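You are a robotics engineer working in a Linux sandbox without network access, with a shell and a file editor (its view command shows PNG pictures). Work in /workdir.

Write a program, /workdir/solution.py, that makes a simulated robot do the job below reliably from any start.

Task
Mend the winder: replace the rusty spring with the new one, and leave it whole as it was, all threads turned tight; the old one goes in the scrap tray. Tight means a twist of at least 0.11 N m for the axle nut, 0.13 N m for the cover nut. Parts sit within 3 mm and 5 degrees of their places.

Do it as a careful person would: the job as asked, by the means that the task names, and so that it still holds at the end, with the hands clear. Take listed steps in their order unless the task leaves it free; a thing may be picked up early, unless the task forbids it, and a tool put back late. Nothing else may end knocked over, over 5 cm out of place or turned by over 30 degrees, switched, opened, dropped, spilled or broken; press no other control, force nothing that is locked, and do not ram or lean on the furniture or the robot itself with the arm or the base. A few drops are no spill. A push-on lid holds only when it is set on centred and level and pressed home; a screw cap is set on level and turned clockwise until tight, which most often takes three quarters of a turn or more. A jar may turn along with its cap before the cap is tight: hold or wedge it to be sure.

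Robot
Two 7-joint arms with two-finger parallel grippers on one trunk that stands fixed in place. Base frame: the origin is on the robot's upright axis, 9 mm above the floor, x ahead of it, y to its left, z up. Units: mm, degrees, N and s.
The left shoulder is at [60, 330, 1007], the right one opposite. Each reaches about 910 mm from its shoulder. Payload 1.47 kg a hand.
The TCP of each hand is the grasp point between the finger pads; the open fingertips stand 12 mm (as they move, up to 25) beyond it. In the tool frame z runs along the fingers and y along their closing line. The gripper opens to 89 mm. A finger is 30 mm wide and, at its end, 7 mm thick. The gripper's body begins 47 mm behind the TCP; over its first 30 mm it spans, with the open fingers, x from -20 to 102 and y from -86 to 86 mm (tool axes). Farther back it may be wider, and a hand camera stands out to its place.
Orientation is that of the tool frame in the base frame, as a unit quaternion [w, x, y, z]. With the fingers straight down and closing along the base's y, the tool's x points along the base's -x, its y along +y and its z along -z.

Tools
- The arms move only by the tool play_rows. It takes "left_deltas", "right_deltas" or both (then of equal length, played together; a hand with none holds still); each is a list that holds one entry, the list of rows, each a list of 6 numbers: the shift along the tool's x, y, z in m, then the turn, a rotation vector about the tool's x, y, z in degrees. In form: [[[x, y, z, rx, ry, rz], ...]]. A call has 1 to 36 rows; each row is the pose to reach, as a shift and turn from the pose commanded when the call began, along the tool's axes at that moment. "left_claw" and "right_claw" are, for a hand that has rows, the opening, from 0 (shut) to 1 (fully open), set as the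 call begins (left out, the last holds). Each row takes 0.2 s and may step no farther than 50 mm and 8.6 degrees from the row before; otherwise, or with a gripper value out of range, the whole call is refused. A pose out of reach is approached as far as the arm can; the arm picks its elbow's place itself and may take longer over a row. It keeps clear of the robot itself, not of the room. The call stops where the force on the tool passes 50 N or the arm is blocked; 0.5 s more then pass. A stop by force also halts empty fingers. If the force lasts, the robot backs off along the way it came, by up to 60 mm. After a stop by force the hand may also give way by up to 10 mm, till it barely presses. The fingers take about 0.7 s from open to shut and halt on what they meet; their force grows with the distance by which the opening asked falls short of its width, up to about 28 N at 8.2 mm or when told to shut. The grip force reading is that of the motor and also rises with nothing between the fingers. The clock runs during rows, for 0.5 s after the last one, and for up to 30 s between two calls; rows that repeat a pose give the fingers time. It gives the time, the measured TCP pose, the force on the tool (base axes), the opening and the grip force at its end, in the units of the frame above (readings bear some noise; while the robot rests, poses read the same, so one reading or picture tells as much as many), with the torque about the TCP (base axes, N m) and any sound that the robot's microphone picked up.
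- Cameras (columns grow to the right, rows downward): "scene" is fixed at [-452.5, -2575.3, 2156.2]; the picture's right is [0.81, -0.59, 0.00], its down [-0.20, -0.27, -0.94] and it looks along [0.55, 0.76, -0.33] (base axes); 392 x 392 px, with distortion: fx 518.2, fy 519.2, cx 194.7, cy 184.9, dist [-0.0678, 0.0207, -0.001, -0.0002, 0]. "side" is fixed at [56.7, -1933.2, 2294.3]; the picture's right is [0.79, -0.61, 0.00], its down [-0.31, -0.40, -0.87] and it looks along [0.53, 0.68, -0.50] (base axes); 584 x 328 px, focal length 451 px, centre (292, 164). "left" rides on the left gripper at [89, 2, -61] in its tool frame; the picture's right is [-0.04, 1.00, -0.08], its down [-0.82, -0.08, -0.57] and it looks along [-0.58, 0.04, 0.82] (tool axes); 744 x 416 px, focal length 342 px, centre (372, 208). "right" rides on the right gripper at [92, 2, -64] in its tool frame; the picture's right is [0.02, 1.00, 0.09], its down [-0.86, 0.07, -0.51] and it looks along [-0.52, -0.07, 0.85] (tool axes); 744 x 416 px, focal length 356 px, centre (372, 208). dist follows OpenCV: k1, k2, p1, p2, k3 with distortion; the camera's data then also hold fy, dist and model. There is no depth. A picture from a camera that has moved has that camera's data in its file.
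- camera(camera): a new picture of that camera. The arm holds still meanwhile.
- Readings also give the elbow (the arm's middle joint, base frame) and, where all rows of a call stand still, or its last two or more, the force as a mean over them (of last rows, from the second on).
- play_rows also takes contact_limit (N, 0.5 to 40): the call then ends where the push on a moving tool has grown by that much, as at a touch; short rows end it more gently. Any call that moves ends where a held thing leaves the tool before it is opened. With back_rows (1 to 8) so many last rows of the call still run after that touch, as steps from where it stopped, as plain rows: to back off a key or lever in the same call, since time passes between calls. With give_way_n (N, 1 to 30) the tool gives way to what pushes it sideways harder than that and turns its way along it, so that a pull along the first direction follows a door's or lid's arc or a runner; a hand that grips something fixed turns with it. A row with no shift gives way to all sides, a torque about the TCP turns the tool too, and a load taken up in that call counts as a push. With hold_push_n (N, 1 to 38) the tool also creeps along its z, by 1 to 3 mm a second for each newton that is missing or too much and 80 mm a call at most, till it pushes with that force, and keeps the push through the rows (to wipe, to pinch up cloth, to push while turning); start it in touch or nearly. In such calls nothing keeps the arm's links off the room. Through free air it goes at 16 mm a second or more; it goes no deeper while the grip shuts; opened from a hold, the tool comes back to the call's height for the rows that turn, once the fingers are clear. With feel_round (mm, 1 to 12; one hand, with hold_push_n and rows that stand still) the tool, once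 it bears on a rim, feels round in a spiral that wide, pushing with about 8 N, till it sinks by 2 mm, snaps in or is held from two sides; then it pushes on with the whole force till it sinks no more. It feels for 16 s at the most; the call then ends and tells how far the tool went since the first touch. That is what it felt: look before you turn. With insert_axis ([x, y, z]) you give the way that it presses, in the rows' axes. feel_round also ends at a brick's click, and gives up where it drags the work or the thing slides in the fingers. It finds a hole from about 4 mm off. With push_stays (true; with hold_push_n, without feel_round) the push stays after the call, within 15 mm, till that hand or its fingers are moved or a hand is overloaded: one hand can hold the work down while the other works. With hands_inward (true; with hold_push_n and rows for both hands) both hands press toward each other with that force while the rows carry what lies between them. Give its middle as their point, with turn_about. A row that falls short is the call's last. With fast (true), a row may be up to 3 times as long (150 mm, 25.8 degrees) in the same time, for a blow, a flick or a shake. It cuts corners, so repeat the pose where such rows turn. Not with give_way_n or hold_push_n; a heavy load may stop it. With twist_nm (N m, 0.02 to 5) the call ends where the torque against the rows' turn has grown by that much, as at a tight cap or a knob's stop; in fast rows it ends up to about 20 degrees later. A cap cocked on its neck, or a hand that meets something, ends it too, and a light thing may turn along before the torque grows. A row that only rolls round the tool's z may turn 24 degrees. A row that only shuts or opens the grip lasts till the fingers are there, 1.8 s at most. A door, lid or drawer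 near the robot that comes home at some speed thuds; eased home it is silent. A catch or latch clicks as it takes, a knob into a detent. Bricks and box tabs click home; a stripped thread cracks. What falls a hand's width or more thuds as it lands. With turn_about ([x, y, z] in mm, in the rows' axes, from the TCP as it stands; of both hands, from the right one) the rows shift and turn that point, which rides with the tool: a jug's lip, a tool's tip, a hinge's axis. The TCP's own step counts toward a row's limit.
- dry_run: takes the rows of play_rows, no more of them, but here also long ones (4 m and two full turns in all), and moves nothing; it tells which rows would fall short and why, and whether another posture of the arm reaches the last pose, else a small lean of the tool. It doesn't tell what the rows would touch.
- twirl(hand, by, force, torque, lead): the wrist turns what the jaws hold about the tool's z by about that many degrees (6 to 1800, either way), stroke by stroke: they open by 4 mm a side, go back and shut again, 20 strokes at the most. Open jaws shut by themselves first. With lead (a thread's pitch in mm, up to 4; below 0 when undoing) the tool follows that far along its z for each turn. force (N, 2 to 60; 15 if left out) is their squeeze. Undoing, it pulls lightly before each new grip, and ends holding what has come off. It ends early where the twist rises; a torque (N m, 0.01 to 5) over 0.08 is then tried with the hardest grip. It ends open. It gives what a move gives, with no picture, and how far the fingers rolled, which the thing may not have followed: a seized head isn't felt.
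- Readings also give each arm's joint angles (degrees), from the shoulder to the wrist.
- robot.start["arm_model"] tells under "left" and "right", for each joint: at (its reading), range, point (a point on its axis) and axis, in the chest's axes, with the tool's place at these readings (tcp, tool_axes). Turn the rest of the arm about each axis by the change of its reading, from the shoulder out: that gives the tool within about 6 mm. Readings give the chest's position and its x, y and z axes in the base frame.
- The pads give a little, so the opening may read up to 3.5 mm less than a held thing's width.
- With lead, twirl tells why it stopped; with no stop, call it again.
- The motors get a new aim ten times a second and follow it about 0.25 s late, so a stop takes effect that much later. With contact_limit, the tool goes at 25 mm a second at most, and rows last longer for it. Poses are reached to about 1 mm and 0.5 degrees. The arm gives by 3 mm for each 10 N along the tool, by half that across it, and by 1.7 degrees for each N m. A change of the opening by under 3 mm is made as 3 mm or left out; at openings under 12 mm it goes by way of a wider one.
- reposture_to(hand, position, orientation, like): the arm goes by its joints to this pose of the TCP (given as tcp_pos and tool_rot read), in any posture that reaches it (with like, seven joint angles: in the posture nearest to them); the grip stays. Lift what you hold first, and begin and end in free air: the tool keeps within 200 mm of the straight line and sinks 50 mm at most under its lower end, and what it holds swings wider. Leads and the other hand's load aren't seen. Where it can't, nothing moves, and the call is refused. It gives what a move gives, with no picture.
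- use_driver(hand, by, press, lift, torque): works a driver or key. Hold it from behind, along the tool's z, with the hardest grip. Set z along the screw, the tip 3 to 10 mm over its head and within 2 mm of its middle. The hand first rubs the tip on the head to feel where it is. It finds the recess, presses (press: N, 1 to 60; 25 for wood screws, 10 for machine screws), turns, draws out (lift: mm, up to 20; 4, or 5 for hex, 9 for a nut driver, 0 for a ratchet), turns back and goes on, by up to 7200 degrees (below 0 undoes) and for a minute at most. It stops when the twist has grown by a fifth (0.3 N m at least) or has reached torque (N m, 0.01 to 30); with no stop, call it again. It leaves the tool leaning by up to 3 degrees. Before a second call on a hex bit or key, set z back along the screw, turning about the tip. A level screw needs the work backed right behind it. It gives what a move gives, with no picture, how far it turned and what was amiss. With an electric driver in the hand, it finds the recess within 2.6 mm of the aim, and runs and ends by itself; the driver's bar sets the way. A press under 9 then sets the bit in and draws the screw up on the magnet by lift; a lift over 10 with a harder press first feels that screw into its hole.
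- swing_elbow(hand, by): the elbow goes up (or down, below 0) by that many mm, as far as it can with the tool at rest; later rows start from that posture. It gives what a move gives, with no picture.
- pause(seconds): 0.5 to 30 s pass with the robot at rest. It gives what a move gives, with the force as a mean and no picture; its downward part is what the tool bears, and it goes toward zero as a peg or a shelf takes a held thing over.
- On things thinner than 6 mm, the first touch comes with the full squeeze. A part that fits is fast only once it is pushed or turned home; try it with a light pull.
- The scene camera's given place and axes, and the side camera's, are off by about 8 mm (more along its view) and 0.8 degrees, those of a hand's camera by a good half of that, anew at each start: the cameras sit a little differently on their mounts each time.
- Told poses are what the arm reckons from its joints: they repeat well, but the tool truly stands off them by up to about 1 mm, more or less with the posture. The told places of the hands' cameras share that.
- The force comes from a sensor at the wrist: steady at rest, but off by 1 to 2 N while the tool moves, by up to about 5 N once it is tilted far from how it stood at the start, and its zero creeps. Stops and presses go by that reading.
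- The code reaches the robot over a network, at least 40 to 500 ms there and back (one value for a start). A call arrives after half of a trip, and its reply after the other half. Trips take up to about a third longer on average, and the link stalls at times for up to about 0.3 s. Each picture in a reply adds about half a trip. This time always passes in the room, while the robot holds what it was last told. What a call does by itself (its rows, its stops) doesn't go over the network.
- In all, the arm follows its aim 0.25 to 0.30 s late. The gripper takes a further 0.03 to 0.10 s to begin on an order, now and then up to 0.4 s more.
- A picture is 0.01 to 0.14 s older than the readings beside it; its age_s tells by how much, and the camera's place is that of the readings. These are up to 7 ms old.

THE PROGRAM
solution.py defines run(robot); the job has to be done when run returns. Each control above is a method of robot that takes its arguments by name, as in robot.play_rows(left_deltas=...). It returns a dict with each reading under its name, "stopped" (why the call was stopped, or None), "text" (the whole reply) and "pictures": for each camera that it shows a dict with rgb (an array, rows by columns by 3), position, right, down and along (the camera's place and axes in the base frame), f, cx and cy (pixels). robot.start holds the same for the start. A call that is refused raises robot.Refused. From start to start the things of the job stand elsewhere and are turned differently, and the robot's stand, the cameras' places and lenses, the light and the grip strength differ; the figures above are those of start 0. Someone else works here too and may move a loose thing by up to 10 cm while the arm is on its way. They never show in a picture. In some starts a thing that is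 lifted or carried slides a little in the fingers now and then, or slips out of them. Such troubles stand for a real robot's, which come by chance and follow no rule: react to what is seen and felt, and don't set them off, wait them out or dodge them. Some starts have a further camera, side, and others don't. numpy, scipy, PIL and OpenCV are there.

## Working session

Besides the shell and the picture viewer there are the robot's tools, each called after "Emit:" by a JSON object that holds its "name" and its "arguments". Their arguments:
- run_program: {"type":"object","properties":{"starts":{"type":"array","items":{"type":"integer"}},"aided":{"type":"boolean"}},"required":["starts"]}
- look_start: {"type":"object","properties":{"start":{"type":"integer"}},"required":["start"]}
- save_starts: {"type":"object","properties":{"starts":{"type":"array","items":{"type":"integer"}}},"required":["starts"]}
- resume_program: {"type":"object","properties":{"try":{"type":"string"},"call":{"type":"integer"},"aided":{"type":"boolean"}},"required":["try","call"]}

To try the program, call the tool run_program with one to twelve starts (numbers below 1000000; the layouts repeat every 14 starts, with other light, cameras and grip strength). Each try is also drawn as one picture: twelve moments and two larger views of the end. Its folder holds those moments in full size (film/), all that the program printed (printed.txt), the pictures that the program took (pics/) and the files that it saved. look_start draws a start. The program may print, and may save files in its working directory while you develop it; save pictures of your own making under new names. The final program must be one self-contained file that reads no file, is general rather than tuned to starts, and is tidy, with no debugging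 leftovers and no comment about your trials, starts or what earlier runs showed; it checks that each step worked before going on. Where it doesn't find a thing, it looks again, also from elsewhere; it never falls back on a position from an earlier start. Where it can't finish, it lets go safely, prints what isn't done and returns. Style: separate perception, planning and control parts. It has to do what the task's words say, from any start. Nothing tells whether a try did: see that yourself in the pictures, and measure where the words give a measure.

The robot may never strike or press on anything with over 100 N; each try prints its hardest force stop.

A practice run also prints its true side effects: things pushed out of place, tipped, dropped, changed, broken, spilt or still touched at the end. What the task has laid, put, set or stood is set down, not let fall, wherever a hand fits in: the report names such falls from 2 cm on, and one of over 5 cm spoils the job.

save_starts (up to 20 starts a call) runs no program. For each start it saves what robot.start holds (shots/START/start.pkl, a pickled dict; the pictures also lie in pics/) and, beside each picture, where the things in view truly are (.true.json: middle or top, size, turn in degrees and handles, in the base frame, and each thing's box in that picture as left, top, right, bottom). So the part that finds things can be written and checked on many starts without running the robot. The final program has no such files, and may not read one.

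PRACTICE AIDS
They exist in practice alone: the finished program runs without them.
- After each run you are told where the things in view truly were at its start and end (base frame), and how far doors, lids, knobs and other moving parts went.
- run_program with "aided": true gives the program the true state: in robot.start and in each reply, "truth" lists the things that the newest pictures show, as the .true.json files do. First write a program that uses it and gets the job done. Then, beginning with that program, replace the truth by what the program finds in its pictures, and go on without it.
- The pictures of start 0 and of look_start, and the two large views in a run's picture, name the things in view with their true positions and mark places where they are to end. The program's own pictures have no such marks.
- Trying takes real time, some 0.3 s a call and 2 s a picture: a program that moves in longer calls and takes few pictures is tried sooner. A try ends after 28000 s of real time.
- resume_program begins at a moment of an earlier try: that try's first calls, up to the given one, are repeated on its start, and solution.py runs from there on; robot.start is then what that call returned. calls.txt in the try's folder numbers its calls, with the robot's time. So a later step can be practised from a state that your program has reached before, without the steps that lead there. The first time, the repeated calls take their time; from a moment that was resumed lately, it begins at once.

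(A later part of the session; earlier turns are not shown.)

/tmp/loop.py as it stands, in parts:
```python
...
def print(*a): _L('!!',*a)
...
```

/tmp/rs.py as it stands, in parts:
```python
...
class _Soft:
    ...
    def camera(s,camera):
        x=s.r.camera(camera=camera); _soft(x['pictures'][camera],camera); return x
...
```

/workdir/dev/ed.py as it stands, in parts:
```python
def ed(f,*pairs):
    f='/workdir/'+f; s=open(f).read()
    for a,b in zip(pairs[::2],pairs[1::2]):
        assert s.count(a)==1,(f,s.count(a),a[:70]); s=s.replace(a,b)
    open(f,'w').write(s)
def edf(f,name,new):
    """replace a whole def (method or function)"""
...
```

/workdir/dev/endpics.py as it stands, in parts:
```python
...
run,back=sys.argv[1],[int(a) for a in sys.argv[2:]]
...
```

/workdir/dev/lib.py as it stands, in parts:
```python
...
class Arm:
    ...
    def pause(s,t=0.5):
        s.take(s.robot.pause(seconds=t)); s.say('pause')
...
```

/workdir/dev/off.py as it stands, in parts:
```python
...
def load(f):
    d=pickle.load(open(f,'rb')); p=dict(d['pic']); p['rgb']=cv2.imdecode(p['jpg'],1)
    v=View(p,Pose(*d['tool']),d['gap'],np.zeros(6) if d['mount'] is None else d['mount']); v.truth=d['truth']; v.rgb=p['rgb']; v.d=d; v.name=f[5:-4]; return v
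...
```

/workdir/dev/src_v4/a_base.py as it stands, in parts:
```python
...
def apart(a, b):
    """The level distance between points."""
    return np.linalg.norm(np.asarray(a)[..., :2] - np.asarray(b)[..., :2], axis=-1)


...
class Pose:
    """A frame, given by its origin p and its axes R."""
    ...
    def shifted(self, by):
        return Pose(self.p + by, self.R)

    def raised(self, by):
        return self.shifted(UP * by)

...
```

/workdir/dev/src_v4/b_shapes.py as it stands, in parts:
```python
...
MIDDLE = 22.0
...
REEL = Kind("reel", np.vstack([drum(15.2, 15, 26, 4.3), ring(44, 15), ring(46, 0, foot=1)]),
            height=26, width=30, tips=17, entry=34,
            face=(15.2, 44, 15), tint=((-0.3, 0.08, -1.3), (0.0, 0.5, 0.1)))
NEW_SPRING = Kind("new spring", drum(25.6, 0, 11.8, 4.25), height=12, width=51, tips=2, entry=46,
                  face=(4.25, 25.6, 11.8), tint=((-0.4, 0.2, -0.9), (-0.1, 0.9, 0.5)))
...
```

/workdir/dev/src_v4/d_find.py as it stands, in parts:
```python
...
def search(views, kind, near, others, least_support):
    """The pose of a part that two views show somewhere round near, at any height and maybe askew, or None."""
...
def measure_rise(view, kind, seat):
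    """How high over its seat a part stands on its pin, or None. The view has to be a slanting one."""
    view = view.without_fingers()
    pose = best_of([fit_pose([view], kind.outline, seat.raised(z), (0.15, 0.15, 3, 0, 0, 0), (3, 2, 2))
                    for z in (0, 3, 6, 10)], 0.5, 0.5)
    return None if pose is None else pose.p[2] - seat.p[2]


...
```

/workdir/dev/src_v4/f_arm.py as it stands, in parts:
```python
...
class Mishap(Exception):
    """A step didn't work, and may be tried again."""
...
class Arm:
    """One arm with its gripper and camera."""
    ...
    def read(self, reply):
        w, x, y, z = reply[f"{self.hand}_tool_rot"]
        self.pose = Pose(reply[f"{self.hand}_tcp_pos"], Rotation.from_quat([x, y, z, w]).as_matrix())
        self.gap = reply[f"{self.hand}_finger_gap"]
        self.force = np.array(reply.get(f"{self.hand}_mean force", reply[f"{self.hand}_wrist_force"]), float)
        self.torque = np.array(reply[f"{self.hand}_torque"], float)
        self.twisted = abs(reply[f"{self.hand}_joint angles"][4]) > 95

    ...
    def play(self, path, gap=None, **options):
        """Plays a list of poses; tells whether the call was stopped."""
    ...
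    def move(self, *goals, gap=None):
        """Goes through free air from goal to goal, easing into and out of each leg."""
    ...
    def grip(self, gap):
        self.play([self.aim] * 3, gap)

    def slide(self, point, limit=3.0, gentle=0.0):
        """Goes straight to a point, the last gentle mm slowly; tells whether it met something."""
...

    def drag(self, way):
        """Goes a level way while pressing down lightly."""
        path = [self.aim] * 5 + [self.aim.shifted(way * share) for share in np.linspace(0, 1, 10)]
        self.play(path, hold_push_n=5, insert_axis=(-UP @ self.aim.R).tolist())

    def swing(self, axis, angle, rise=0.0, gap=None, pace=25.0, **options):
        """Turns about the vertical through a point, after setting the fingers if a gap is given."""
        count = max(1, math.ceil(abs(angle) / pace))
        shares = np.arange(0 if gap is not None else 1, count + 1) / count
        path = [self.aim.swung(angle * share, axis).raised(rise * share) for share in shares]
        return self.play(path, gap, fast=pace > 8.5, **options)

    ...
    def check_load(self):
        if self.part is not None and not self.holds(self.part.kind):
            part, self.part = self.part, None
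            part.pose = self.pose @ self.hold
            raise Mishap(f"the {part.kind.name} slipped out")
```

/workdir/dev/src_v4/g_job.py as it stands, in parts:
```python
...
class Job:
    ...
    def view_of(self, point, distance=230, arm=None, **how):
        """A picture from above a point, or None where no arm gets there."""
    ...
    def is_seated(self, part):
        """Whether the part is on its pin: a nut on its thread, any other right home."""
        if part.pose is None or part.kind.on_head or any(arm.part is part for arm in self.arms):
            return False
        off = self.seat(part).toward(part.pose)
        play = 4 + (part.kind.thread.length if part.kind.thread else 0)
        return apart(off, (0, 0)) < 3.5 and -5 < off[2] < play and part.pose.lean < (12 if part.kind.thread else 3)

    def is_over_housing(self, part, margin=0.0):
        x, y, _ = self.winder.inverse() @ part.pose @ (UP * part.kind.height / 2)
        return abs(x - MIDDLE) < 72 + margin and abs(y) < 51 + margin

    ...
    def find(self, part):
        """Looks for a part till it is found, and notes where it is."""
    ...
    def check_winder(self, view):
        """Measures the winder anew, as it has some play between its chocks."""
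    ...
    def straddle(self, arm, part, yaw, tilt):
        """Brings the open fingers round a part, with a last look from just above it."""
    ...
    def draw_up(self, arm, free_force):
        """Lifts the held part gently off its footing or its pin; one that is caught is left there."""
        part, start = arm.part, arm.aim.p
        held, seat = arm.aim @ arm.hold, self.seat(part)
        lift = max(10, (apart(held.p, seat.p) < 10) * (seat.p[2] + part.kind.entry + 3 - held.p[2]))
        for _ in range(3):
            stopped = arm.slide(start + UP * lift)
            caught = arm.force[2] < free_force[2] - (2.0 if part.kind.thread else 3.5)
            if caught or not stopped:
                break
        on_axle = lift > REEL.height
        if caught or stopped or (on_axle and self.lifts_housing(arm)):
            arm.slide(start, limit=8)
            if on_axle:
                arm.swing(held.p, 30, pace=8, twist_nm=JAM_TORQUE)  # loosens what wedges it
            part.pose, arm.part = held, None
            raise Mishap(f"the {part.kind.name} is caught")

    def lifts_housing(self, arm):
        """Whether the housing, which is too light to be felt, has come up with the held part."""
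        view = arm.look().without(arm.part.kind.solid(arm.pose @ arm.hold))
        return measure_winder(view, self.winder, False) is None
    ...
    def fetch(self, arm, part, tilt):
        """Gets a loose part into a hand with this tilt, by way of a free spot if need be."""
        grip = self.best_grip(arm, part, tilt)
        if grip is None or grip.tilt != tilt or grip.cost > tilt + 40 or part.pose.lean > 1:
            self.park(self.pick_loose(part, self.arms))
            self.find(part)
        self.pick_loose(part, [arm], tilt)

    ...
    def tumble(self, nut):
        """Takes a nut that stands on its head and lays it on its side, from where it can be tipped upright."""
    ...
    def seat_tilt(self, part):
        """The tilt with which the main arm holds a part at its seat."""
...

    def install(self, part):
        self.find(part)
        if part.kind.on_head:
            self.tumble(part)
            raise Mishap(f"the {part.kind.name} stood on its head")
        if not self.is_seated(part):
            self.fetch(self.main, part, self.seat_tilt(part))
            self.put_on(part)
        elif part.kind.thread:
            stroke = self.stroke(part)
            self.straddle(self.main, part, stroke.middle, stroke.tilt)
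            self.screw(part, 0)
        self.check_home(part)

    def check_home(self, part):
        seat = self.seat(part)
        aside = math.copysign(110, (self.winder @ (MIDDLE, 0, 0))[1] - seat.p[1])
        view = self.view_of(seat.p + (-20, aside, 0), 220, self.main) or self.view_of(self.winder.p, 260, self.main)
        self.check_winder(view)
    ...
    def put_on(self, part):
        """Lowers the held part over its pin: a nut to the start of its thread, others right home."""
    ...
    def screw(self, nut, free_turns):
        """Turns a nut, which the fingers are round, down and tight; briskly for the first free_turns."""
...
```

Emit:
{"name": "resume_program", "arguments": {"try": "060_start7008", "call": 167, "aided": true}}

```text
start 7008: the program ran to its end; ended at 336 s after 1 calls; force stops 0; side effects: winder housing tipped; winder housing was pushed out of place; winder reel is still touched; picture: runs/062_start7008/film.png
truly, at the start (base frame, mm): new spring middle [766.0, 13.0, 748.0], turned 176.0 degrees; winder cover middle [736.0, 135.0, 780.0], turned -94.0 degrees; cover nut middle [699.0, 199.0, 788.0], turned -58.0 degrees; winder scrap top [685.0, -117.0, 746.0], turned 164.0 degrees; winder work board middle [696.0, 137.0, 739.0], turned -94.0 degrees; winder housing middle [736.0, 135.0, 767.0], turned -94.0 degrees; scrap tray middle [685.0, -117.0, 754.0], turned 164.0 degrees
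truly, at the end (base frame, mm): new spring middle [767.0, 13.0, 748.0], turned 176.0 degrees; strap reel middle [611.0, 169.0, 814.0], turned -93.0 degrees; winder cover middle [737.0, 312.0, 764.0], turned -95.0 degrees; cover nut middle [587.0, 256.0, 748.0], turned 94.0 degrees; rusty spring middle [636.0, 172.0, 748.0], turned -83.0 degrees; winder scrap top [685.0, -117.0, 746.0], turned 164.0 degrees; winder housing middle [679.0, 145.0, 779.0], turned -98.0 degrees; winder work board middle [696.0, 137.0, 739.0], turned -94.0 degrees; scrap tray middle [685.0, -117.0, 754.0], turned 164.0 degrees; shutter winder leaflet middle [1012.0, 38.0, 860.0], turned -100.0 degrees
stopped None
['t: 335.9', 'left_tcp_pos: [612.3, 167.8, 843.1]', 'left_tool_rot: [0.0, 0.999, -0.038, 0.0]', 'left_wrist_force: [0.1, -0.1, -1.4]', 'left_torque: [0.01, 0.03, -0.01]', 'left_finger_gap: 30.0', 'left_grip_force: 28.7', "left joints allow a turn about the tool's z of: [220.0, -190.0]"]
strap reel [611.0, 169.0, 814.0] -93.0 0 [801.0, 827.0]
winder housing [679.0, 145.0, 779.0] -98.0 141 [716.0, 841.0]
```

```bash
cd /workdir && cat > solution.py <<'E'
import numpy as np
def show(robot):
    seen={}
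    for c in ('left','scene','side'):
        for t in robot.camera(camera=c)['truth']:
            if t['name'] in ('strap reel','winder housing','rusty spring'): seen[t['name']]=(t['centre'],t['yaw'],t['tilt'],t.get('foot_top_z'))
    print(seen)
def run(robot):
    show(robot)
    r=robot.pause(seconds=1); print(r['left_wrist_force'],r.get('left_mean force'),r['left_torque'])
    for k in range(4):
        r=robot.play_rows(left_deltas=[[[0,0,-0.005,0,0,0]]*4]); print(r['left_tcp_pos'],r['left_wrist_force'],r.get('left_mean force'),r['left_torque'])
        show(robot)
E
```

```text
(no output)
```

Emit:
{"name": "resume_program", "arguments": {"try": "060_start7008", "call": 165, "aided": true}}

```text
start 7008: the program ran to its end; ended at 342 s after 20 calls; force stops 0; side effects: winder reel is still touched; picture: runs/063_start7008/film.png
truly, at the start (base frame, mm): new spring middle [766.0, 13.0, 748.0], turned 176.0 degrees; winder cover middle [736.0, 135.0, 780.0], turned -94.0 degrees; cover nut middle [699.0, 199.0, 788.0], turned -58.0 degrees; winder scrap top [685.0, -117.0, 746.0], turned 164.0 degrees; winder work board middle [696.0, 137.0, 739.0], turned -94.0 degrees; winder housing middle [736.0, 135.0, 767.0], turned -94.0 degrees; scrap tray middle [685.0, -117.0, 754.0], turned 164.0 degrees
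truly, at the end (base frame, mm): new spring middle [766.0, 13.0, 748.0], turned 176.0 degrees; strap reel middle [737.0, 156.0, 828.0], turned -93.0 degrees; guide roller middle [702.0, 87.0, 758.0], turned -95.0 degrees; guide roller middle [734.0, 85.0, 758.0], turned -94.0 degrees; winder cover middle [737.0, 312.0, 764.0], turned -95.0 degrees; axle nut middle [635.0, 259.0, 748.0], turned -126.0 degrees; cover nut middle [587.0, 256.0, 748.0], turned 94.0 degrees; cover nut middle [685.0, 22.0, 748.0], turned 140.0 degrees; rusty spring middle [737.0, 157.0, 752.0], turned -91.0 degrees; winder scrap top [685.0, -117.0, 746.0], turned 164.0 degrees; winder housing middle [736.0, 135.0, 767.0], turned -94.0 degrees; winder work board middle [696.0, 137.0, 739.0], turned -94.0 degrees; shutter winder leaflet middle [1012.0, 38.0, 860.0], turned -100.0 degrees; scrap tray middle [685.0, -117.0, 754.0], turned 164.0 degrees
{'strap reel': ([737.0, 156.0, 808.0], -93.0, 0, [795.0, 821.0]), 'winder housing': ([736.0, 134.0, 767.0], -94.0, 0, [742.0, 793.0])}
[0.3, 0.9, -1.7] [0.1, 0.15, -2.04] [0.03, 0.04, -0.01]
[738.2, 155.7, 842.2] [0.3, 2.0, -2.3] [0.17, 2.12, -2.35] [0.15, 0.04, -0.01]
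{'strap reel': ([737.0, 154.0, 814.0], -94.0, 0, [801.0, 827.0]), 'winder housing': ([736.0, 135.0, 767.0], -94.0, 0, [742.0, 793.0])}
[737.9, 155.1, 847.8] [0.2, 0.1, -0.8] [0.16, 0.1, -0.77] [-0.03, 0.04, 0.0]
{'strap reel': ([737.0, 156.0, 819.0], -93.0, 0, [806.0, 832.0]), 'rusty spring': ([737.0, 157.0, 752.0], -91.0, 0, [746.0, 758.0]), 'winder housing': ([736.0, 135.0, 767.0], -94.0, 0, [742.0, 793.0])}
[737.9, 155.2, 852.8] [0.3, -0.1, -0.9] [0.13, 0.01, -0.99] [-0.01, 0.04, 0.0]
{'strap reel': ([737.0, 156.0, 824.0], -93.0, 0, [810.0, 837.0]), 'rusty spring': ([737.0, 157.0, 752.0], -91.0, 0, [746.0, 758.0]), 'winder housing': ([736.0, 135.0, 767.0], -94.0, 0, [742.0, 793.0])}
[737.8, 155.3, 857.3] [0.2, 0.2, -1.1] [0.17, 0.18, -1.0] [-0.04, 0.03, 0.01]
{'strap reel': ([737.0, 156.0, 828.0], -93.0, 0, [815.0, 841.0]), 'rusty spring': ([737.0, 157.0, 752.0], -91.0, 0, [746.0, 758.0]), 'winder housing': ([736.0, 135.0, 767.0], -94.0, 0, [742.0, 793.0])}
```

```bash
cd /workdir && ls runs/063_start7008/pics | grep png | tr '\n' ' '; python - <<'E'
import glob,cv2,numpy as np,json
fs=sorted(glob.glob('/workdir/runs/063_start7008/pics/*.png'),key=lambda f:int(f.split('/')[-1].split('_')[0]))
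L=[f for f in fs if 'left' in f][-5:]; S=[f for f in fs if 'side' in f][-5:]; C=[f for f in fs if 'scene' in f][-5:]
rows=[]
rows.append(np.hstack([cv2.imread(f)[::-1,::-1][60:340,205:485] for f in L]))
for G in (S,C):
    r=[]
    for f in G:
        d=json.load(open(f[:-4]+'.json')) if __import__('os').path.exists(f[:-4]+'.json') else None
        if not r: print(d)
        r.append(f)
cv2.imwrite('/workdir/view/a.png',np.vstack(rows))
E
grep -h -B1 "slide<draw_up<pick" runs/05[3-7]*/log.txt | grep -v "^--" | sed 's/ J \[[^]]*\]//; s/\[ */[/g; s/  */ /g' | awk '{for(i=1;i<=NF;i++){if($i ~ /^g[0-9]/) g=substr($i,2); if($i=="F") f=$(i+3)}; gsub(/\]/,"",f); if($0 ~ /draw_up/){ k=int(g/5+.5)*5; d[k]=d[k] sprintf(" %.1f",f-p)} p=f} END{for(k in d) print k":"d[k]}'
```

```text
203_left.png 204_scene.png 205_side.png 208_left.png 209_scene.png 210_side.png 212_left.png 213_scene.png 214_side.png 216_left.png 217_scene.png 218_side.png 220_left.png 221_scene.png 222_side.png {'position': [-265.5, -1711.7, 2250.3], 'right': [0.687, -0.7266, 0.0], 'down': [-0.3553, -0.336, -0.8723], 'along': [0.6338, 0.5993, -0.489], 'f': 450.6, 'cx': 292.0, 'cy': 164.0, 'age_s': 0.097}
{'position': [-870.2, -2201.9, 2264.0], 'right': [0.6643, -0.7474, 0.0], 'down': [-0.2807, -0.2495, -0.9268], 'along': [0.6927, 0.6157, -0.3756], 'f': 514.9, 'cx': 201.8, 'cy': 192.9, 'fy': 513.9, 'dist': [-0.0435, 0.006, 0.0025, -0.001, 0], 'model': 'radial', 'age_s': 0.113}
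20: -0.2 -0.4 -0.5 -0.3 0.2 -0.1 -0.5 -0.3 -0.3 -0.5 -0.1 -0.3 -0.5 -0.4 0.0 -0.3 -0.2 -0.3 -0.5 -1.0 -0.3 0.0 -0.3 -0.5 -0.9 0.0 -0.2 -0.4 -0.4 -0.8 -0.1 0.4 -0.1 -0.4 0.1 -0.4 -0.5 -0.1 -0.5 -0.1 0.0 -0.3 -0.5 -0.3 -0.1 0.3 0.0 -0.2 0.1 -0.4 -0.3 -0.5 0.1 -0.1 -0.5 -0.3 -0.1 -0.4 -0.2 -0.4
25: -0.6 -0.7 -0.5 -0.8 -0.6 -0.6 -0.3 -0.3 -0.3 -0.5 -0.3 -0.7 -0.2 -0.5 -0.2 -0.2 0.0 -0.5 -0.4 -0.5 -0.7 -0.5 -0.6 -0.5 -0.4 -1.0 -0.7 -0.1 -0.3 -0.3 -0.6 -0.2 -0.5 -0.2 -0.3 -0.6 -0.9 -0.2 -0.2 -1.1 -0.8 -0.4 -0.6 -0.7 -0.6 0.1 -0.6 -0.6 -0.6 -0.5 -0.5
30: -1.1 -1.0 -1.4 -1.2 -0.8 -0.8 -1.2 -1.1 -1.1 -1.5 -1.3 -1.1 -1.0 -1.1 -1.5 -1.5 -1.4 -1.1 -1.2 -1.2 -1.0 -1.1 -1.0 -1.5 -1.3 -2.6 -1.9 -0.8
35: -0.2
40: -1.3 -1.6 -1.2 -1.0 -0.9 -1.0 -1.0 -0.9 -1.1 -1.3 -1.0 -1.1 -0.8 -1.4 -1.2 -1.2 -0.9 -0.9 -1.1 -1.1 -1.2 -1.4 -1.1 -1.1 -1.2 -1.3 -1.2 -1.6 -1.5
50: -1.5 -1.2 -1.5 -1.2 -1.5 -1.4 -1.5 -1.1 -1.2 -1.6 -4.4 -1.1 -1.2 -1.3 -1.5 -1.3 -1.2 -1.3 -1.5 -1.5 -1.5 -1.2 -1.3 -1.0 -1.3 -1.5 -0.8 -1.1 -1.6 -1.1 -1.8 -1.4 -1.1 -1.2 -1.3 -1.4 -0.6 -1.3 -0.9 -1.2 -1.7 -1.3 -0.7 -1.5 -1.9 -1.3 -1.4 -0.9 -1.4
```

View /workdir/view/a.png

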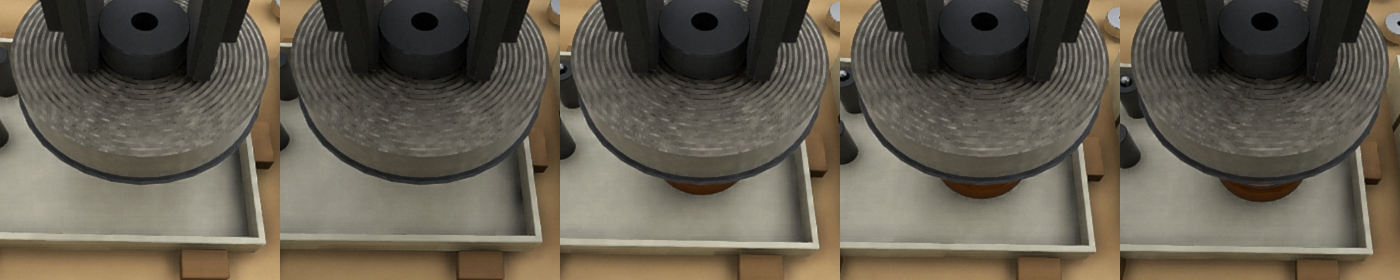

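```bash
cd /workdir && cat > dev/reel.py <<'E'
import glob,re,numpy as np
out=[]
for f in sorted(glob.glob('/workdir/runs/*/log.txt')):
    step=None; free=None; prev=None
    for l in open(f):
        if l.startswith('##'): step=l; first=True; free=None
        m=re.search(r' F \[([^\]]*)\]',l)
        if not m or not step or 'take off' not in step or 'reel' not in step: continue
        F=np.array(m.group(1).split(),float)
        if 'grip<close_on' in l and free is None: free=F; n=0; stop=False
        if free is not None and first:
            if 'relieve' in l: n+=1
            if 'passed its limit' in l: stop=True
            if 'slide<draw_up' in l or 'slide<pick' in l: d1=F[2]-free[2]
            if 'move<go' in l: out.append((f.split('/')[3].replace('start',''),round(d1,1),round(F[2]-free[2],1),n,stop)); first=False
a=np.array([o[1:3] for o in out]); print(len(out),np.percentile(a,[0,2,10,50,90,100],axis=0).round(1).T)
print([o for o in out if o[1]<-1.6 or o[2]<-1.7 or o[3] or o[4]])
E
python dev/reel.py | sed 's/np.float64//g'; grep -l "found no footing" runs/*/printed.txt runs/*/log.txt
```

```text
92 [[-2.  -1.5 -1.3 -1.  -0.7  0. ]
 [-1.8 -1.6 -1.3 -1.  -0.6  0.5]]
[('013_13', (-1.0), (-0.9), 0, True), ('014_2', (-1.3), (-1.5), 0, True), ('018_11', (-0.8), (-1.1), 0, True), ('018_5', (-0.8), (-1.0), 0, True), ('028_203', (-0.9), (-1.7), 0, True), ('028_204', (-1.1), (-0.8), 0, True), ('032_217', (-1.0), (-0.8), 0, True), ('036_226', (-0.9), (-0.9), 0, True), ('039_4009', (-0.9), (-0.6), 0, True), ('046_4009', (-2.0), (-1.2), 0, False), ('056_61004', (-1.3), (-1.8), 0, False)]
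runs/012_start8/printed.txt
runs/014_start9/printed.txt
runs/060_start7008/printed.txt
runs/012_start8/log.txt
runs/014_start9/log.txt
runs/046_start4009/log.txt
```

```bash
cd /workdir && python - <<'E'
import glob,cv2,numpy as np,re
ims=[]
for r in sorted(glob.glob('runs/05[45]_*')+glob.glob('runs/060_*')):
    fs=[f for f in sorted(glob.glob(r+'/pics/*.png'),key=lambda f:int(f.split('/')[-1].split('_')[0])) if '/000_' not in f]
    im=cv2.imread(fs[17])[::-1,::-1][170:300,280:480].copy(); cv2.putText(im,r.split('start')[1],(3,14),0,.5,(0,255,255),1); ims.append(im)
while len(ims)%6: ims.append(0*ims[0])
cv2.imwrite('view/a.png',np.vstack([np.hstack(ims[i:i+6]) for i in range(0,len(ims),6)]))
E
```

```text
(no output)
```

View /workdir/view/a.png

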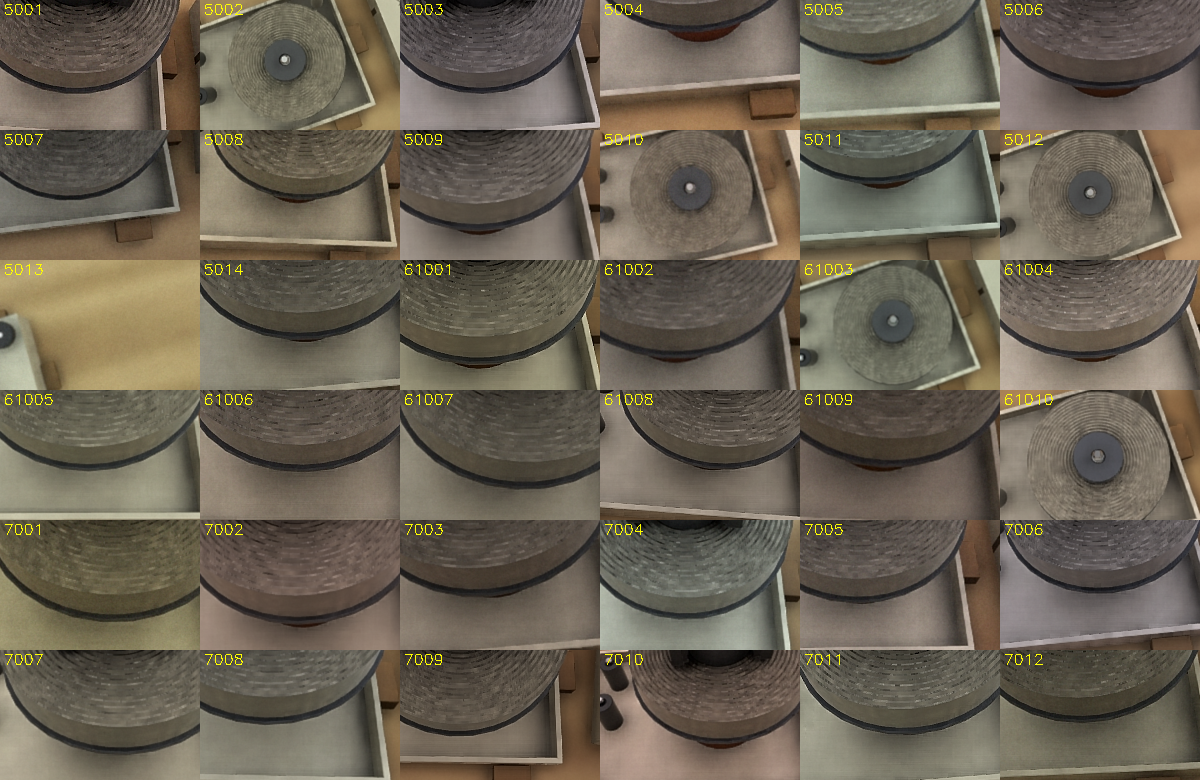

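```bash
cd /workdir && cat > /tmp/x1.py <<'E'

def run(robot):
    a=Arm.__new__(Arm); a.robot,a.hand,a.part=robot,'left',None; a.read(robot.start); a.aim=a.pose; home=a.aim
    rng=np.random.default_rng(1); res={}; said=False
    print(home.p,a.force)
    for k in range(120):
        v='abcd'[k%4]
        goal=home.shifted([*rng.uniform(-1,1,2),3*(v=='b')])
        a.play([goal]*3); f0=a.force
        if v=='d': a.play([a.aim]*3,34)
        st=a.play([a.aim]*3,27 if v=='c' else 15); f1=a.force-f0
        s2=a.play([a.aim.raised(4)]*3); f2=a.force-f0
        a.swing(a.aim.p,8*rng.uniform(.3,1))
        s3=a.slide(a.aim.p-UP*6,gentle=6)
        a.play([a.aim]*2,39)
        res.setdefault(v,[]).append((st,*f1,f2[2],s2))
    for v,r in res.items():
        r=np.array(r,float); print(v,'stops',np.nonzero(r[:,0])[0],np.nonzero(r[:,5])[0],'Fz',r[:,3].mean().round(2),r[:,3].max().round(1),'side',abs(r[:,1:3]).max().round(1),'lift',r[:,4].mean().round(2),r[:,4].min().round(2))
E
cat src/*.py /tmp/x1.py > solution.py
```

```text
(no output)
```

Emit:
{"name": "resume_program", "arguments": {"try": "060_start7008", "call": 161, "aided": true}}

```text
start 7008: the program ran to its end; ended at 1305 s after 750 calls; force stops 2, the hardest at 50 N; side effects: none; picture: runs/064_start7008/film.png
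truly, at the start (base frame, mm): new spring middle [766.0, 13.0, 748.0], turned 176.0 degrees; winder cover middle [736.0, 135.0, 780.0], turned -94.0 degrees; cover nut middle [699.0, 199.0, 788.0], turned -58.0 degrees; winder scrap top [685.0, -117.0, 746.0], turned 164.0 degrees; winder work board middle [696.0, 137.0, 739.0], turned -94.0 degrees; winder housing middle [736.0, 135.0, 767.0], turned -94.0 degrees; scrap tray middle [685.0, -117.0, 754.0], turned 164.0 degrees
truly, at the end (base frame, mm): new spring middle [767.0, 13.0, 748.0], turned 176.0 degrees; strap reel middle [738.0, 156.0, 771.0], turned 108.0 degrees; winder cover middle [737.0, 312.0, 764.0], turned -95.0 degrees; cover nut middle [587.0, 255.0, 748.0], turned 94.0 degrees; winder scrap top [685.0, -117.0, 746.0], turned 164.0 degrees; winder housing middle [736.0, 134.0, 767.0], turned -94.0 degrees; winder work board middle [696.0, 137.0, 739.0], turned -94.0 degrees; scrap tray middle [685.0, -117.0, 754.0], turned 164.0 degrees; shutter winder leaflet middle [1012.0, 38.0, 860.0], turned -100.0 degrees
[738.  155.6 799.5] [0.28 0.01 0.93]
a stops [] [] Fz 1.02 1.8 side 1.4 lift -1.6 -3.19
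b stops [] [ 2 21] Fz 0.06 0.3 side 1.0 lift -0.86 -1.11
c stops [] [] Fz 1.25 2.3 side 1.1 lift -1.56 -2.5
d stops [] [] Fz 1.83 3.2 side 1.2 lift -1.49 -2.97
```

```bash
cd /workdir && cat > /tmp/x1.py <<'E'

class R:
    def __init__(s,r): s.r=r; s.tag=''; s.said=0
    def play_rows(s,**k):
        x=s.r.play_rows(**k)
        if x['stopped'] and 'limit at' in x['stopped']:
            print(s.tag,x['stopped'][:300 if not s.said else 75],x['left_tcp_pos'],x['left_wrist_force'],x['left_finger_gap']); s.said=1
        return x
def run(robot):
    r=R(robot)
    a=Arm.__new__(Arm); a.robot,a.hand,a.part=r,'left',None; a.read(robot.start); a.aim=a.pose; home=a.aim
    rng=np.random.default_rng(2); res={}
    for k in range(240):
        v=(0,1,2,3)[k%4]
        goal=home.shifted([*rng.uniform(-1,1,2),v])
        r.tag=f'{k} v{v} go'; a.play([goal]*3); f0=a.force
        r.tag=f'{k} v{v} grip'; a.play([a.aim]*3,15); f1=a.force
        r.tag=f'{k} v{v} lift'; a.slide(a.aim.p+UP*8); f2=a.force
        r.tag=f'{k} v{v} swing'; a.swing(a.aim.p,8*rng.uniform(.3,1))
        r.tag=f'{k} v{v} down'; a.slide(a.aim.p-UP*10,gentle=5)
        r.tag=f'{k} v{v} open'; a.play([a.aim]*2,39)
        res.setdefault(v,[]).append((f0[2],f1[2],f2[2]))
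    for v,x in res.items():
        x=np.array(x,float); print(v,x.mean(0).round(2),x.min(0),x.max(0))
E
cat src/*.py /tmp/x1.py > solution.py
```

```text
(no output)
```

Emit:
{"name": "resume_program", "arguments": {"try": "060_start7008", "call": 161, "aided": true}}

```text
start 7008: the program ran to its end; ended at 2142 s after 1440 calls; force stops 2, the hardest at 50 N; side effects: none; picture: runs/065_start7008/film.png
truly, at the start (base frame, mm): new spring middle [766.0, 13.0, 748.0], turned 176.0 degrees; winder cover middle [736.0, 135.0, 780.0], turned -94.0 degrees; cover nut middle [699.0, 199.0, 788.0], turned -58.0 degrees; winder scrap top [685.0, -117.0, 746.0], turned 164.0 degrees; winder work board middle [696.0, 137.0, 739.0], turned -94.0 degrees; winder housing middle [736.0, 135.0, 767.0], turned -94.0 degrees; scrap tray middle [685.0, -117.0, 754.0], turned 164.0 degrees
truly, at the end (base frame, mm): new spring middle [767.0, 13.0, 748.0], turned 176.0 degrees; strap reel middle [739.0, 156.0, 771.0], turned -3.0 degrees; guide roller middle [703.0, 86.0, 758.0], turned -94.0 degrees; guide roller middle [735.0, 84.0, 758.0], turned -70.0 degrees; winder cover middle [737.0, 312.0, 764.0], turned -95.0 degrees; axle nut middle [636.0, 258.0, 748.0], turned -126.0 degrees; cover nut middle [686.0, 22.0, 748.0], turned 140.0 degrees; winder scrap top [685.0, -117.0, 746.0], turned 164.0 degrees; winder housing middle [737.0, 134.0, 767.0], turned -94.0 degrees; winder work board middle [696.0, 137.0, 739.0], turned -94.0 degrees; scrap tray middle [685.0, -117.0, 754.0], turned 164.0 degrees; shutter winder leaflet middle [1012.0, 38.0, 860.0], turned -100.0 degrees
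38 v2 grip stopped in row 3 (left hand): the force on the tool passed its limit at 50 N (the readings are from after the stop); the commanded pose is now the measured one [738.3, 156.7, 801.4] [1.3, -0.8, 0.4] 29.2
118 v2 grip stopped in row 3 (left hand): the force on the tool passed its limit at 50  [737.9, 155.7, 801.2] [0.3, 0.2, 0.3] 27.6
0 [ 0.89  1.81 -0.6 ] [ 0.31  0.52 -1.9 ] [1.84 3.29 0.6 ]
1 [ 0.42  0.58 -0.57] [ 0.    0.16 -1.8 ] [0.74 1.21 0.6 ]
2 [ 0.41  0.52 -0.58] [ 0.02  0.14 -1.3 ] [ 0.72  1.35 -0.2 ]
3 [ 0.4   0.49 -0.56] [-0.13 -0.15 -1.3 ] [ 0.71  1.   -0.1 ]
```

```bash
cd /workdir && python - <<'E'
import sys; sys.path.insert(0,'dev')
from ed import *
ed('src/b_shapes.py','height=26, width=30, tips=17,','height=26, width=30, tips=18.5,')
ed('src/g_job.py',
'''        lift = max(10, (apart(held.p, seat.p) < 10) * (seat.p[2] + part.kind.entry + 3 - held.p[2]))
''','''        leeway = 3 + (NEW_SPRING.height + 3) * (part is self.reel)  # a spring may come up wedged under the reel
        lift = max(10, (apart(held.p, seat.p) < 10) * (seat.p[2] + part.kind.entry + leeway - held.p[2]))
''')
edf('src/g_job.py','install','''
    def install(self, part):
        after_mishap = part.astray
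        self.find(part)
        if part.kind.on_head:
            self.tumble(part)
            raise Mishap(f"the {part.kind.name} stood on its head")
        if after_mishap and not self.is_over_housing(part, part.kind.radius):
            self.view_of_seat(part)
        if not self.is_seated(part):
            self.fetch(self.main, part, self.seat_tilt(part))
            self.put_on(part)
        elif part.kind.thread:
            stroke = self.stroke(part)
            self.straddle(self.main, part, stroke.middle, stroke.tilt)
            self.screw(part, 0)
        self.check_home(part)
''')
edf('src/g_job.py','check_home','''
    def view_of_seat(self, part):
        """A slanting view of a part's seat, in which the winder is seen to be in its place."""
        seat = self.seat(part)
        aside = math.copysign(110, (self.winder @ (MIDDLE, 0, 0))[1] - seat.p[1])
        view = self.view_of(seat.p + (-20, aside, 0), 220, self.main) or self.view_of(self.winder.p, 260, self.main)
        self.check_winder(view)
        return view

    def check_home(self, part):
        view = self.view_of_seat(part)
        rise = measure_rise(view, part.kind, self.seat(part))
        if rise is None or rise > 2.5:
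            raise Mishap(f"the {part.kind.name} is not home")
''')
E
cat > /tmp/x1.py <<'E'

def show(robot):
    seen={}
    for c in ('left','side'):
        for t in robot.camera(camera=c)['truth']:
            if t['name'] in ('strap reel','winder housing','rusty spring'): seen[t['name']]=(t['centre'],t['yaw'],t['tilt'])
    print(seen)
def run(robot):
    a=Arm.__new__(Arm); a.robot,a.hand,a.part=robot,'left',None; a.read(robot.start); a.aim=a.pose
    print(a.force,a.pose.p)
    s=a.slide(a.aim.p+UP*52); print(s,a.force,a.pose.p); show(robot)
    a.move(Pose((612,168,843),a.aim.R)); show(robot)
E
cat src/*.py /tmp/x1.py > solution.py
```

```text
(no output)
```

Emit:
{"name": "resume_program", "arguments": {"try": "060_start7008", "call": 164, "aided": true}}

```text
start 7008: the program ran to its end; ended at 336 s after 6 calls; force stops 0; side effects: winder reel is still touched; picture: runs/066_start7008/film.png
truly, at the start (base frame, mm): new spring middle [766.0, 13.0, 748.0], turned 176.0 degrees; winder cover middle [736.0, 135.0, 780.0], turned -94.0 degrees; cover nut middle [699.0, 199.0, 788.0], turned -58.0 degrees; winder scrap top [685.0, -117.0, 746.0], turned 164.0 degrees; winder work board middle [696.0, 137.0, 739.0], turned -94.0 degrees; winder housing middle [736.0, 135.0, 767.0], turned -94.0 degrees; scrap tray middle [685.0, -117.0, 754.0], turned 164.0 degrees
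truly, at the end (base frame, mm): new spring middle [766.0, 13.0, 748.0], turned 176.0 degrees; strap reel middle [611.0, 168.0, 815.0], turned -93.0 degrees; guide roller middle [703.0, 87.0, 758.0], turned -95.0 degrees; winder cover middle [737.0, 312.0, 764.0], turned -95.0 degrees; axle nut middle [635.0, 259.0, 748.0], turned -126.0 degrees; cover nut middle [587.0, 256.0, 748.0], turned 94.0 degrees; rusty spring middle [649.0, 149.0, 748.0], turned -44.0 degrees; winder scrap top [685.0, -117.0, 746.0], turned 164.0 degrees; winder work board middle [696.0, 137.0, 739.0], turned -94.0 degrees; winder housing middle [736.0, 134.0, 767.0], turned -94.0 degrees; scrap tray middle [685.0, -117.0, 754.0], turned 164.0 degrees; shutter winder leaflet middle [1012.0, 38.0, 860.0], turned -100.0 degrees
[ 0.8  0.  -0.8] [737.7 155.6 800.3]
False [ 0.  0. -2.] [738.3 155.3 852.3]
{'strap reel': ([737.0, 156.0, 823.0], -93.0, 0), 'winder housing': ([735.0, 134.0, 767.0], -94.0, 0)}
{'strap reel': ([611.0, 168.0, 815.0], -93.0, 0), 'rusty spring': ([649.0, 149.0, 748.0], -44.0, 0), 'winder housing': ([736.0, 134.0, 767.0], -94.0, 0)}
```

```bash
cd /workdir && grep -n "leeway\|view_of_seat" src/g_job.py && cat > /tmp/x1.py <<'E'

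def show(robot):
    seen={}
    for c in ('left','side'):
        for t in robot.camera(camera=c)['truth']:
            if t['name'] in ('strap reel','winder housing','rusty spring'): seen[t['name']]=(t['centre'],t['yaw'],t['tilt'])
    print(seen)
def run(robot):
    a=Arm.__new__(Arm); a.robot,a.hand,a.part=robot,'left',None; a.read(robot.start); a.aim=a.pose
    s=a.slide(a.aim.p+UP*37); a.grip(None); print(s,a.force,a.pose.p); home=a.aim
    for d in (2,3,4,5):
        for sgn in (1,-1):
            a.play([home.shifted((0,sgn*d,0))]*3); print(sgn*d,a.force)
        a.play([home]*3); print('home',a.force)
    show(robot)
    s=a.slide(a.aim.p+UP*15); print(s,a.force,a.pose.p); show(robot)
E
cat src/*.py /tmp/x1.py > solution.py
```

```text
343:        leeway = 3 + (NEW_SPRING.height + 3) * (part is self.reel)  # a spring may come up wedged under the reel
344:        lift = max(10, (apart(held.p, seat.p) < 10) * (seat.p[2] + part.kind.entry + leeway - held.p[2]))
628:            self.view_of_seat(part)
638:    def view_of_seat(self, part):
647:        view = self.view_of_seat(part)
```

Emit:
{"name": "resume_program", "arguments": {"try": "060_start7008", "call": 164, "aided": true}}

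```text
start 7008: the program ran to its end; ended at 351 s after 19 calls; force stops 0; side effects: winder reel is still touched; picture: runs/067_start7008/film.png
truly, at the start (base frame, mm): new spring middle [766.0, 13.0, 748.0], turned 176.0 degrees; winder cover middle [736.0, 135.0, 780.0], turned -94.0 degrees; cover nut middle [699.0, 199.0, 788.0], turned -58.0 degrees; winder scrap top [685.0, -117.0, 746.0], turned 164.0 degrees; winder work board middle [696.0, 137.0, 739.0], turned -94.0 degrees; winder housing middle [736.0, 135.0, 767.0], turned -94.0 degrees; scrap tray middle [685.0, -117.0, 754.0], turned 164.0 degrees
truly, at the end (base frame, mm): new spring middle [766.0, 13.0, 748.0], turned 176.0 degrees; strap reel middle [737.0, 156.0, 824.0], turned -93.0 degrees; guide roller middle [703.0, 87.0, 758.0], turned -95.0 degrees; guide roller middle [735.0, 84.0, 758.0], turned -94.0 degrees; winder cover middle [737.0, 312.0, 764.0], turned -95.0 degrees; axle nut middle [635.0, 259.0, 748.0], turned -126.0 degrees; cover nut middle [587.0, 256.0, 748.0], turned 94.0 degrees; cover nut middle [685.0, 22.0, 748.0], turned 140.0 degrees; rusty spring middle [737.0, 157.0, 752.0], turned -87.0 degrees; winder scrap top [685.0, -117.0, 746.0], turned 164.0 degrees; winder housing middle [736.0, 134.0, 767.0], turned -94.0 degrees; winder work board middle [696.0, 137.0, 739.0], turned -94.0 degrees; shutter winder leaflet middle [1012.0, 38.0, 860.0], turned -100.0 degrees; scrap tray middle [685.0, -117.0, 754.0], turned 164.0 degrees
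False [ 0.14 -0.1  -2.1 ] [737.6 155.8 837.4]
2 [ 0.15 -0.01 -1.04]
-2 [ 0.25  0.21 -0.89]
home [ 0.23  0.1  -0.85]
3 [ 0.22  0.06 -0.82]
-3 [ 0.16  0.14 -0.76]
home [ 0.15  0.14 -0.93]
4 [ 0.2   0.02 -0.9 ]
-4 [ 0.25  0.02 -0.87]
home [ 0.22  0.02 -0.97]
5 [ 0.2  -0.01 -0.94]
-5 [ 0.27  0.07 -0.92]
home [ 0.22 -0.09 -1.02]
{'strap reel': ([737.0, 156.0, 809.0], -93.0, 0), 'rusty spring': ([737.0, 157.0, 752.0], -87.0, 0), 'winder housing': ([736.0, 134.0, 767.0], -94.0, 0)}
False [ 0.3  0.2 -1.2] [737.7 155.4 852.9]
{'strap reel': ([737.0, 156.0, 824.0], -93.0, 0), 'rusty spring': ([737.0, 157.0, 752.0], -87.0, 0), 'winder housing': ([736.0, 134.0, 767.0], -94.0, 0)}
```

```bash
cd /workdir && python - <<'E'
import sys; sys.path.insert(0,'dev')
from ed import *
ed('src/g_job.py',
'''        leeway = 3 + (NEW_SPRING.height + 3) * (part is self.reel)  # a spring may come up wedged under the reel
        lift = max(10, (apart(held.p, seat.p) < 10) * (seat.p[2] + part.kind.entry + leeway - held.p[2]))
''','''        lift = max(10, (apart(held.p, seat.p) < 10) * (seat.p[2] + part.kind.entry + 3 - held.p[2]))
''',
'''            raise Mishap(f"the {part.kind.name} is caught")
''','''            raise Mishap(f"the {part.kind.name} is caught")
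        if on_axle and part is self.reel:  # a spring that clings under it would drag the housing along
            arm.shake(3.5)
            arm.move(arm.aim.raised(NEW_SPRING.height + 3))
''')
ed('src/f_arm.py',
'''    def drag(self, way):
''','''    def shake(self, by):
        """Goes to either side along the closing line, and back."""
        self.play([self.aim @ Pose((0, side, 0)) for side in (by, by, -by, -by, 0, 0)])
        self.check_load()

    def drag(self, way):
''')
E
cat > /tmp/x1.py <<'E'

def show(robot):
    seen={}
    for c in ('left','side'):
        for t in robot.camera(camera=c)['truth']:
            if t['name'] in ('strap reel','winder housing','rusty spring'): seen[t['name']]=(t['centre'],t['yaw'],t['tilt'])
    print(seen)
def run(robot):
    a=Arm.__new__(Arm); a.robot,a.hand,a.part=robot,'left',None; a.read(robot.start); a.aim=a.pose
    s=a.slide(a.aim.p+UP*37); print(s,a.force,a.pose.p)
    a.shake(3.5); print(a.force); a.move(a.aim.raised(15)); print(a.force); show(robot)
E
cat src/*.py /tmp/x1.py > solution.py; python dev/endpics.py 060 2; cat dev/endpics.py
```

```text
import glob,cv2,sys,numpy as np
run,back=sys.argv[1],[int(a) for a in sys.argv[2:]]
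for b in back:
    ims=[]
    for r in sorted(glob.glob(f'runs/{run}_*')):
        fs=sorted(f for f in glob.glob(r+'/pics/*') if f.endswith(('png','jpg')))
        extra=3*('cover nut' in open(r+'/printed.txt').read() and b>3)
        im=cv2.resize(cv2.imread(fs[-b-extra])[::-1,::-1],(496,277)); cv2.putText(im,r[-3:],(5,20),0,.7,(0,0,255),2); ims.append(im)
    cv2.imwrite(f'view/e{b}.png',np.vstack([np.hstack(ims[i:i+3]) for i in range(0,12,3)]))
```

Emit:
{"name": "resume_program", "arguments": {"try": "060_start7008", "call": 164, "aided": true}}

```text
start 7008: the program ran to its end; ended at 337 s after 5 calls; force stops 0; side effects: winder reel is still touched; picture: runs/068_start7008/film.png
truly, at the start (base frame, mm): new spring middle [766.0, 13.0, 748.0], turned 176.0 degrees; winder cover middle [736.0, 135.0, 780.0], turned -94.0 degrees; cover nut middle [699.0, 199.0, 788.0], turned -58.0 degrees; winder scrap top [685.0, -117.0, 746.0], turned 164.0 degrees; winder work board middle [696.0, 137.0, 739.0], turned -94.0 degrees; winder housing middle [736.0, 135.0, 767.0], turned -94.0 degrees; scrap tray middle [685.0, -117.0, 754.0], turned 164.0 degrees
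truly, at the end (base frame, mm): new spring middle [766.0, 13.0, 748.0], turned 176.0 degrees; strap reel middle [737.0, 156.0, 824.0], turned -93.0 degrees; guide roller middle [702.0, 87.0, 758.0], turned -95.0 degrees; guide roller middle [734.0, 85.0, 758.0], turned -94.0 degrees; winder cover middle [737.0, 312.0, 764.0], turned -95.0 degrees; axle nut middle [635.0, 259.0, 748.0], turned -126.0 degrees; cover nut middle [587.0, 256.0, 748.0], turned 94.0 degrees; cover nut middle [685.0, 22.0, 748.0], turned 140.0 degrees; rusty spring middle [737.0, 157.0, 752.0], turned -94.0 degrees; winder scrap top [685.0, -117.0, 746.0], turned 164.0 degrees; winder housing middle [736.0, 134.0, 767.0], turned -94.0 degrees; winder work board middle [696.0, 137.0, 739.0], turned -94.0 degrees; shutter winder leaflet middle [1012.0, 38.0, 860.0], turned -100.0 degrees; scrap tray middle [685.0, -117.0, 754.0], turned 164.0 degrees
False [ 0.1 -0.1 -2.2] [737.7 155.7 837.7]
[ 0.3  0.1 -2.1]
[ 0.1  0.1 -0.8]
{'strap reel': ([737.0, 156.0, 824.0], -93.0, 0), 'rusty spring': ([737.0, 157.0, 752.0], -94.0, 0), 'winder housing': ([736.0, 134.0, 767.0], -94.0, 0)}
```

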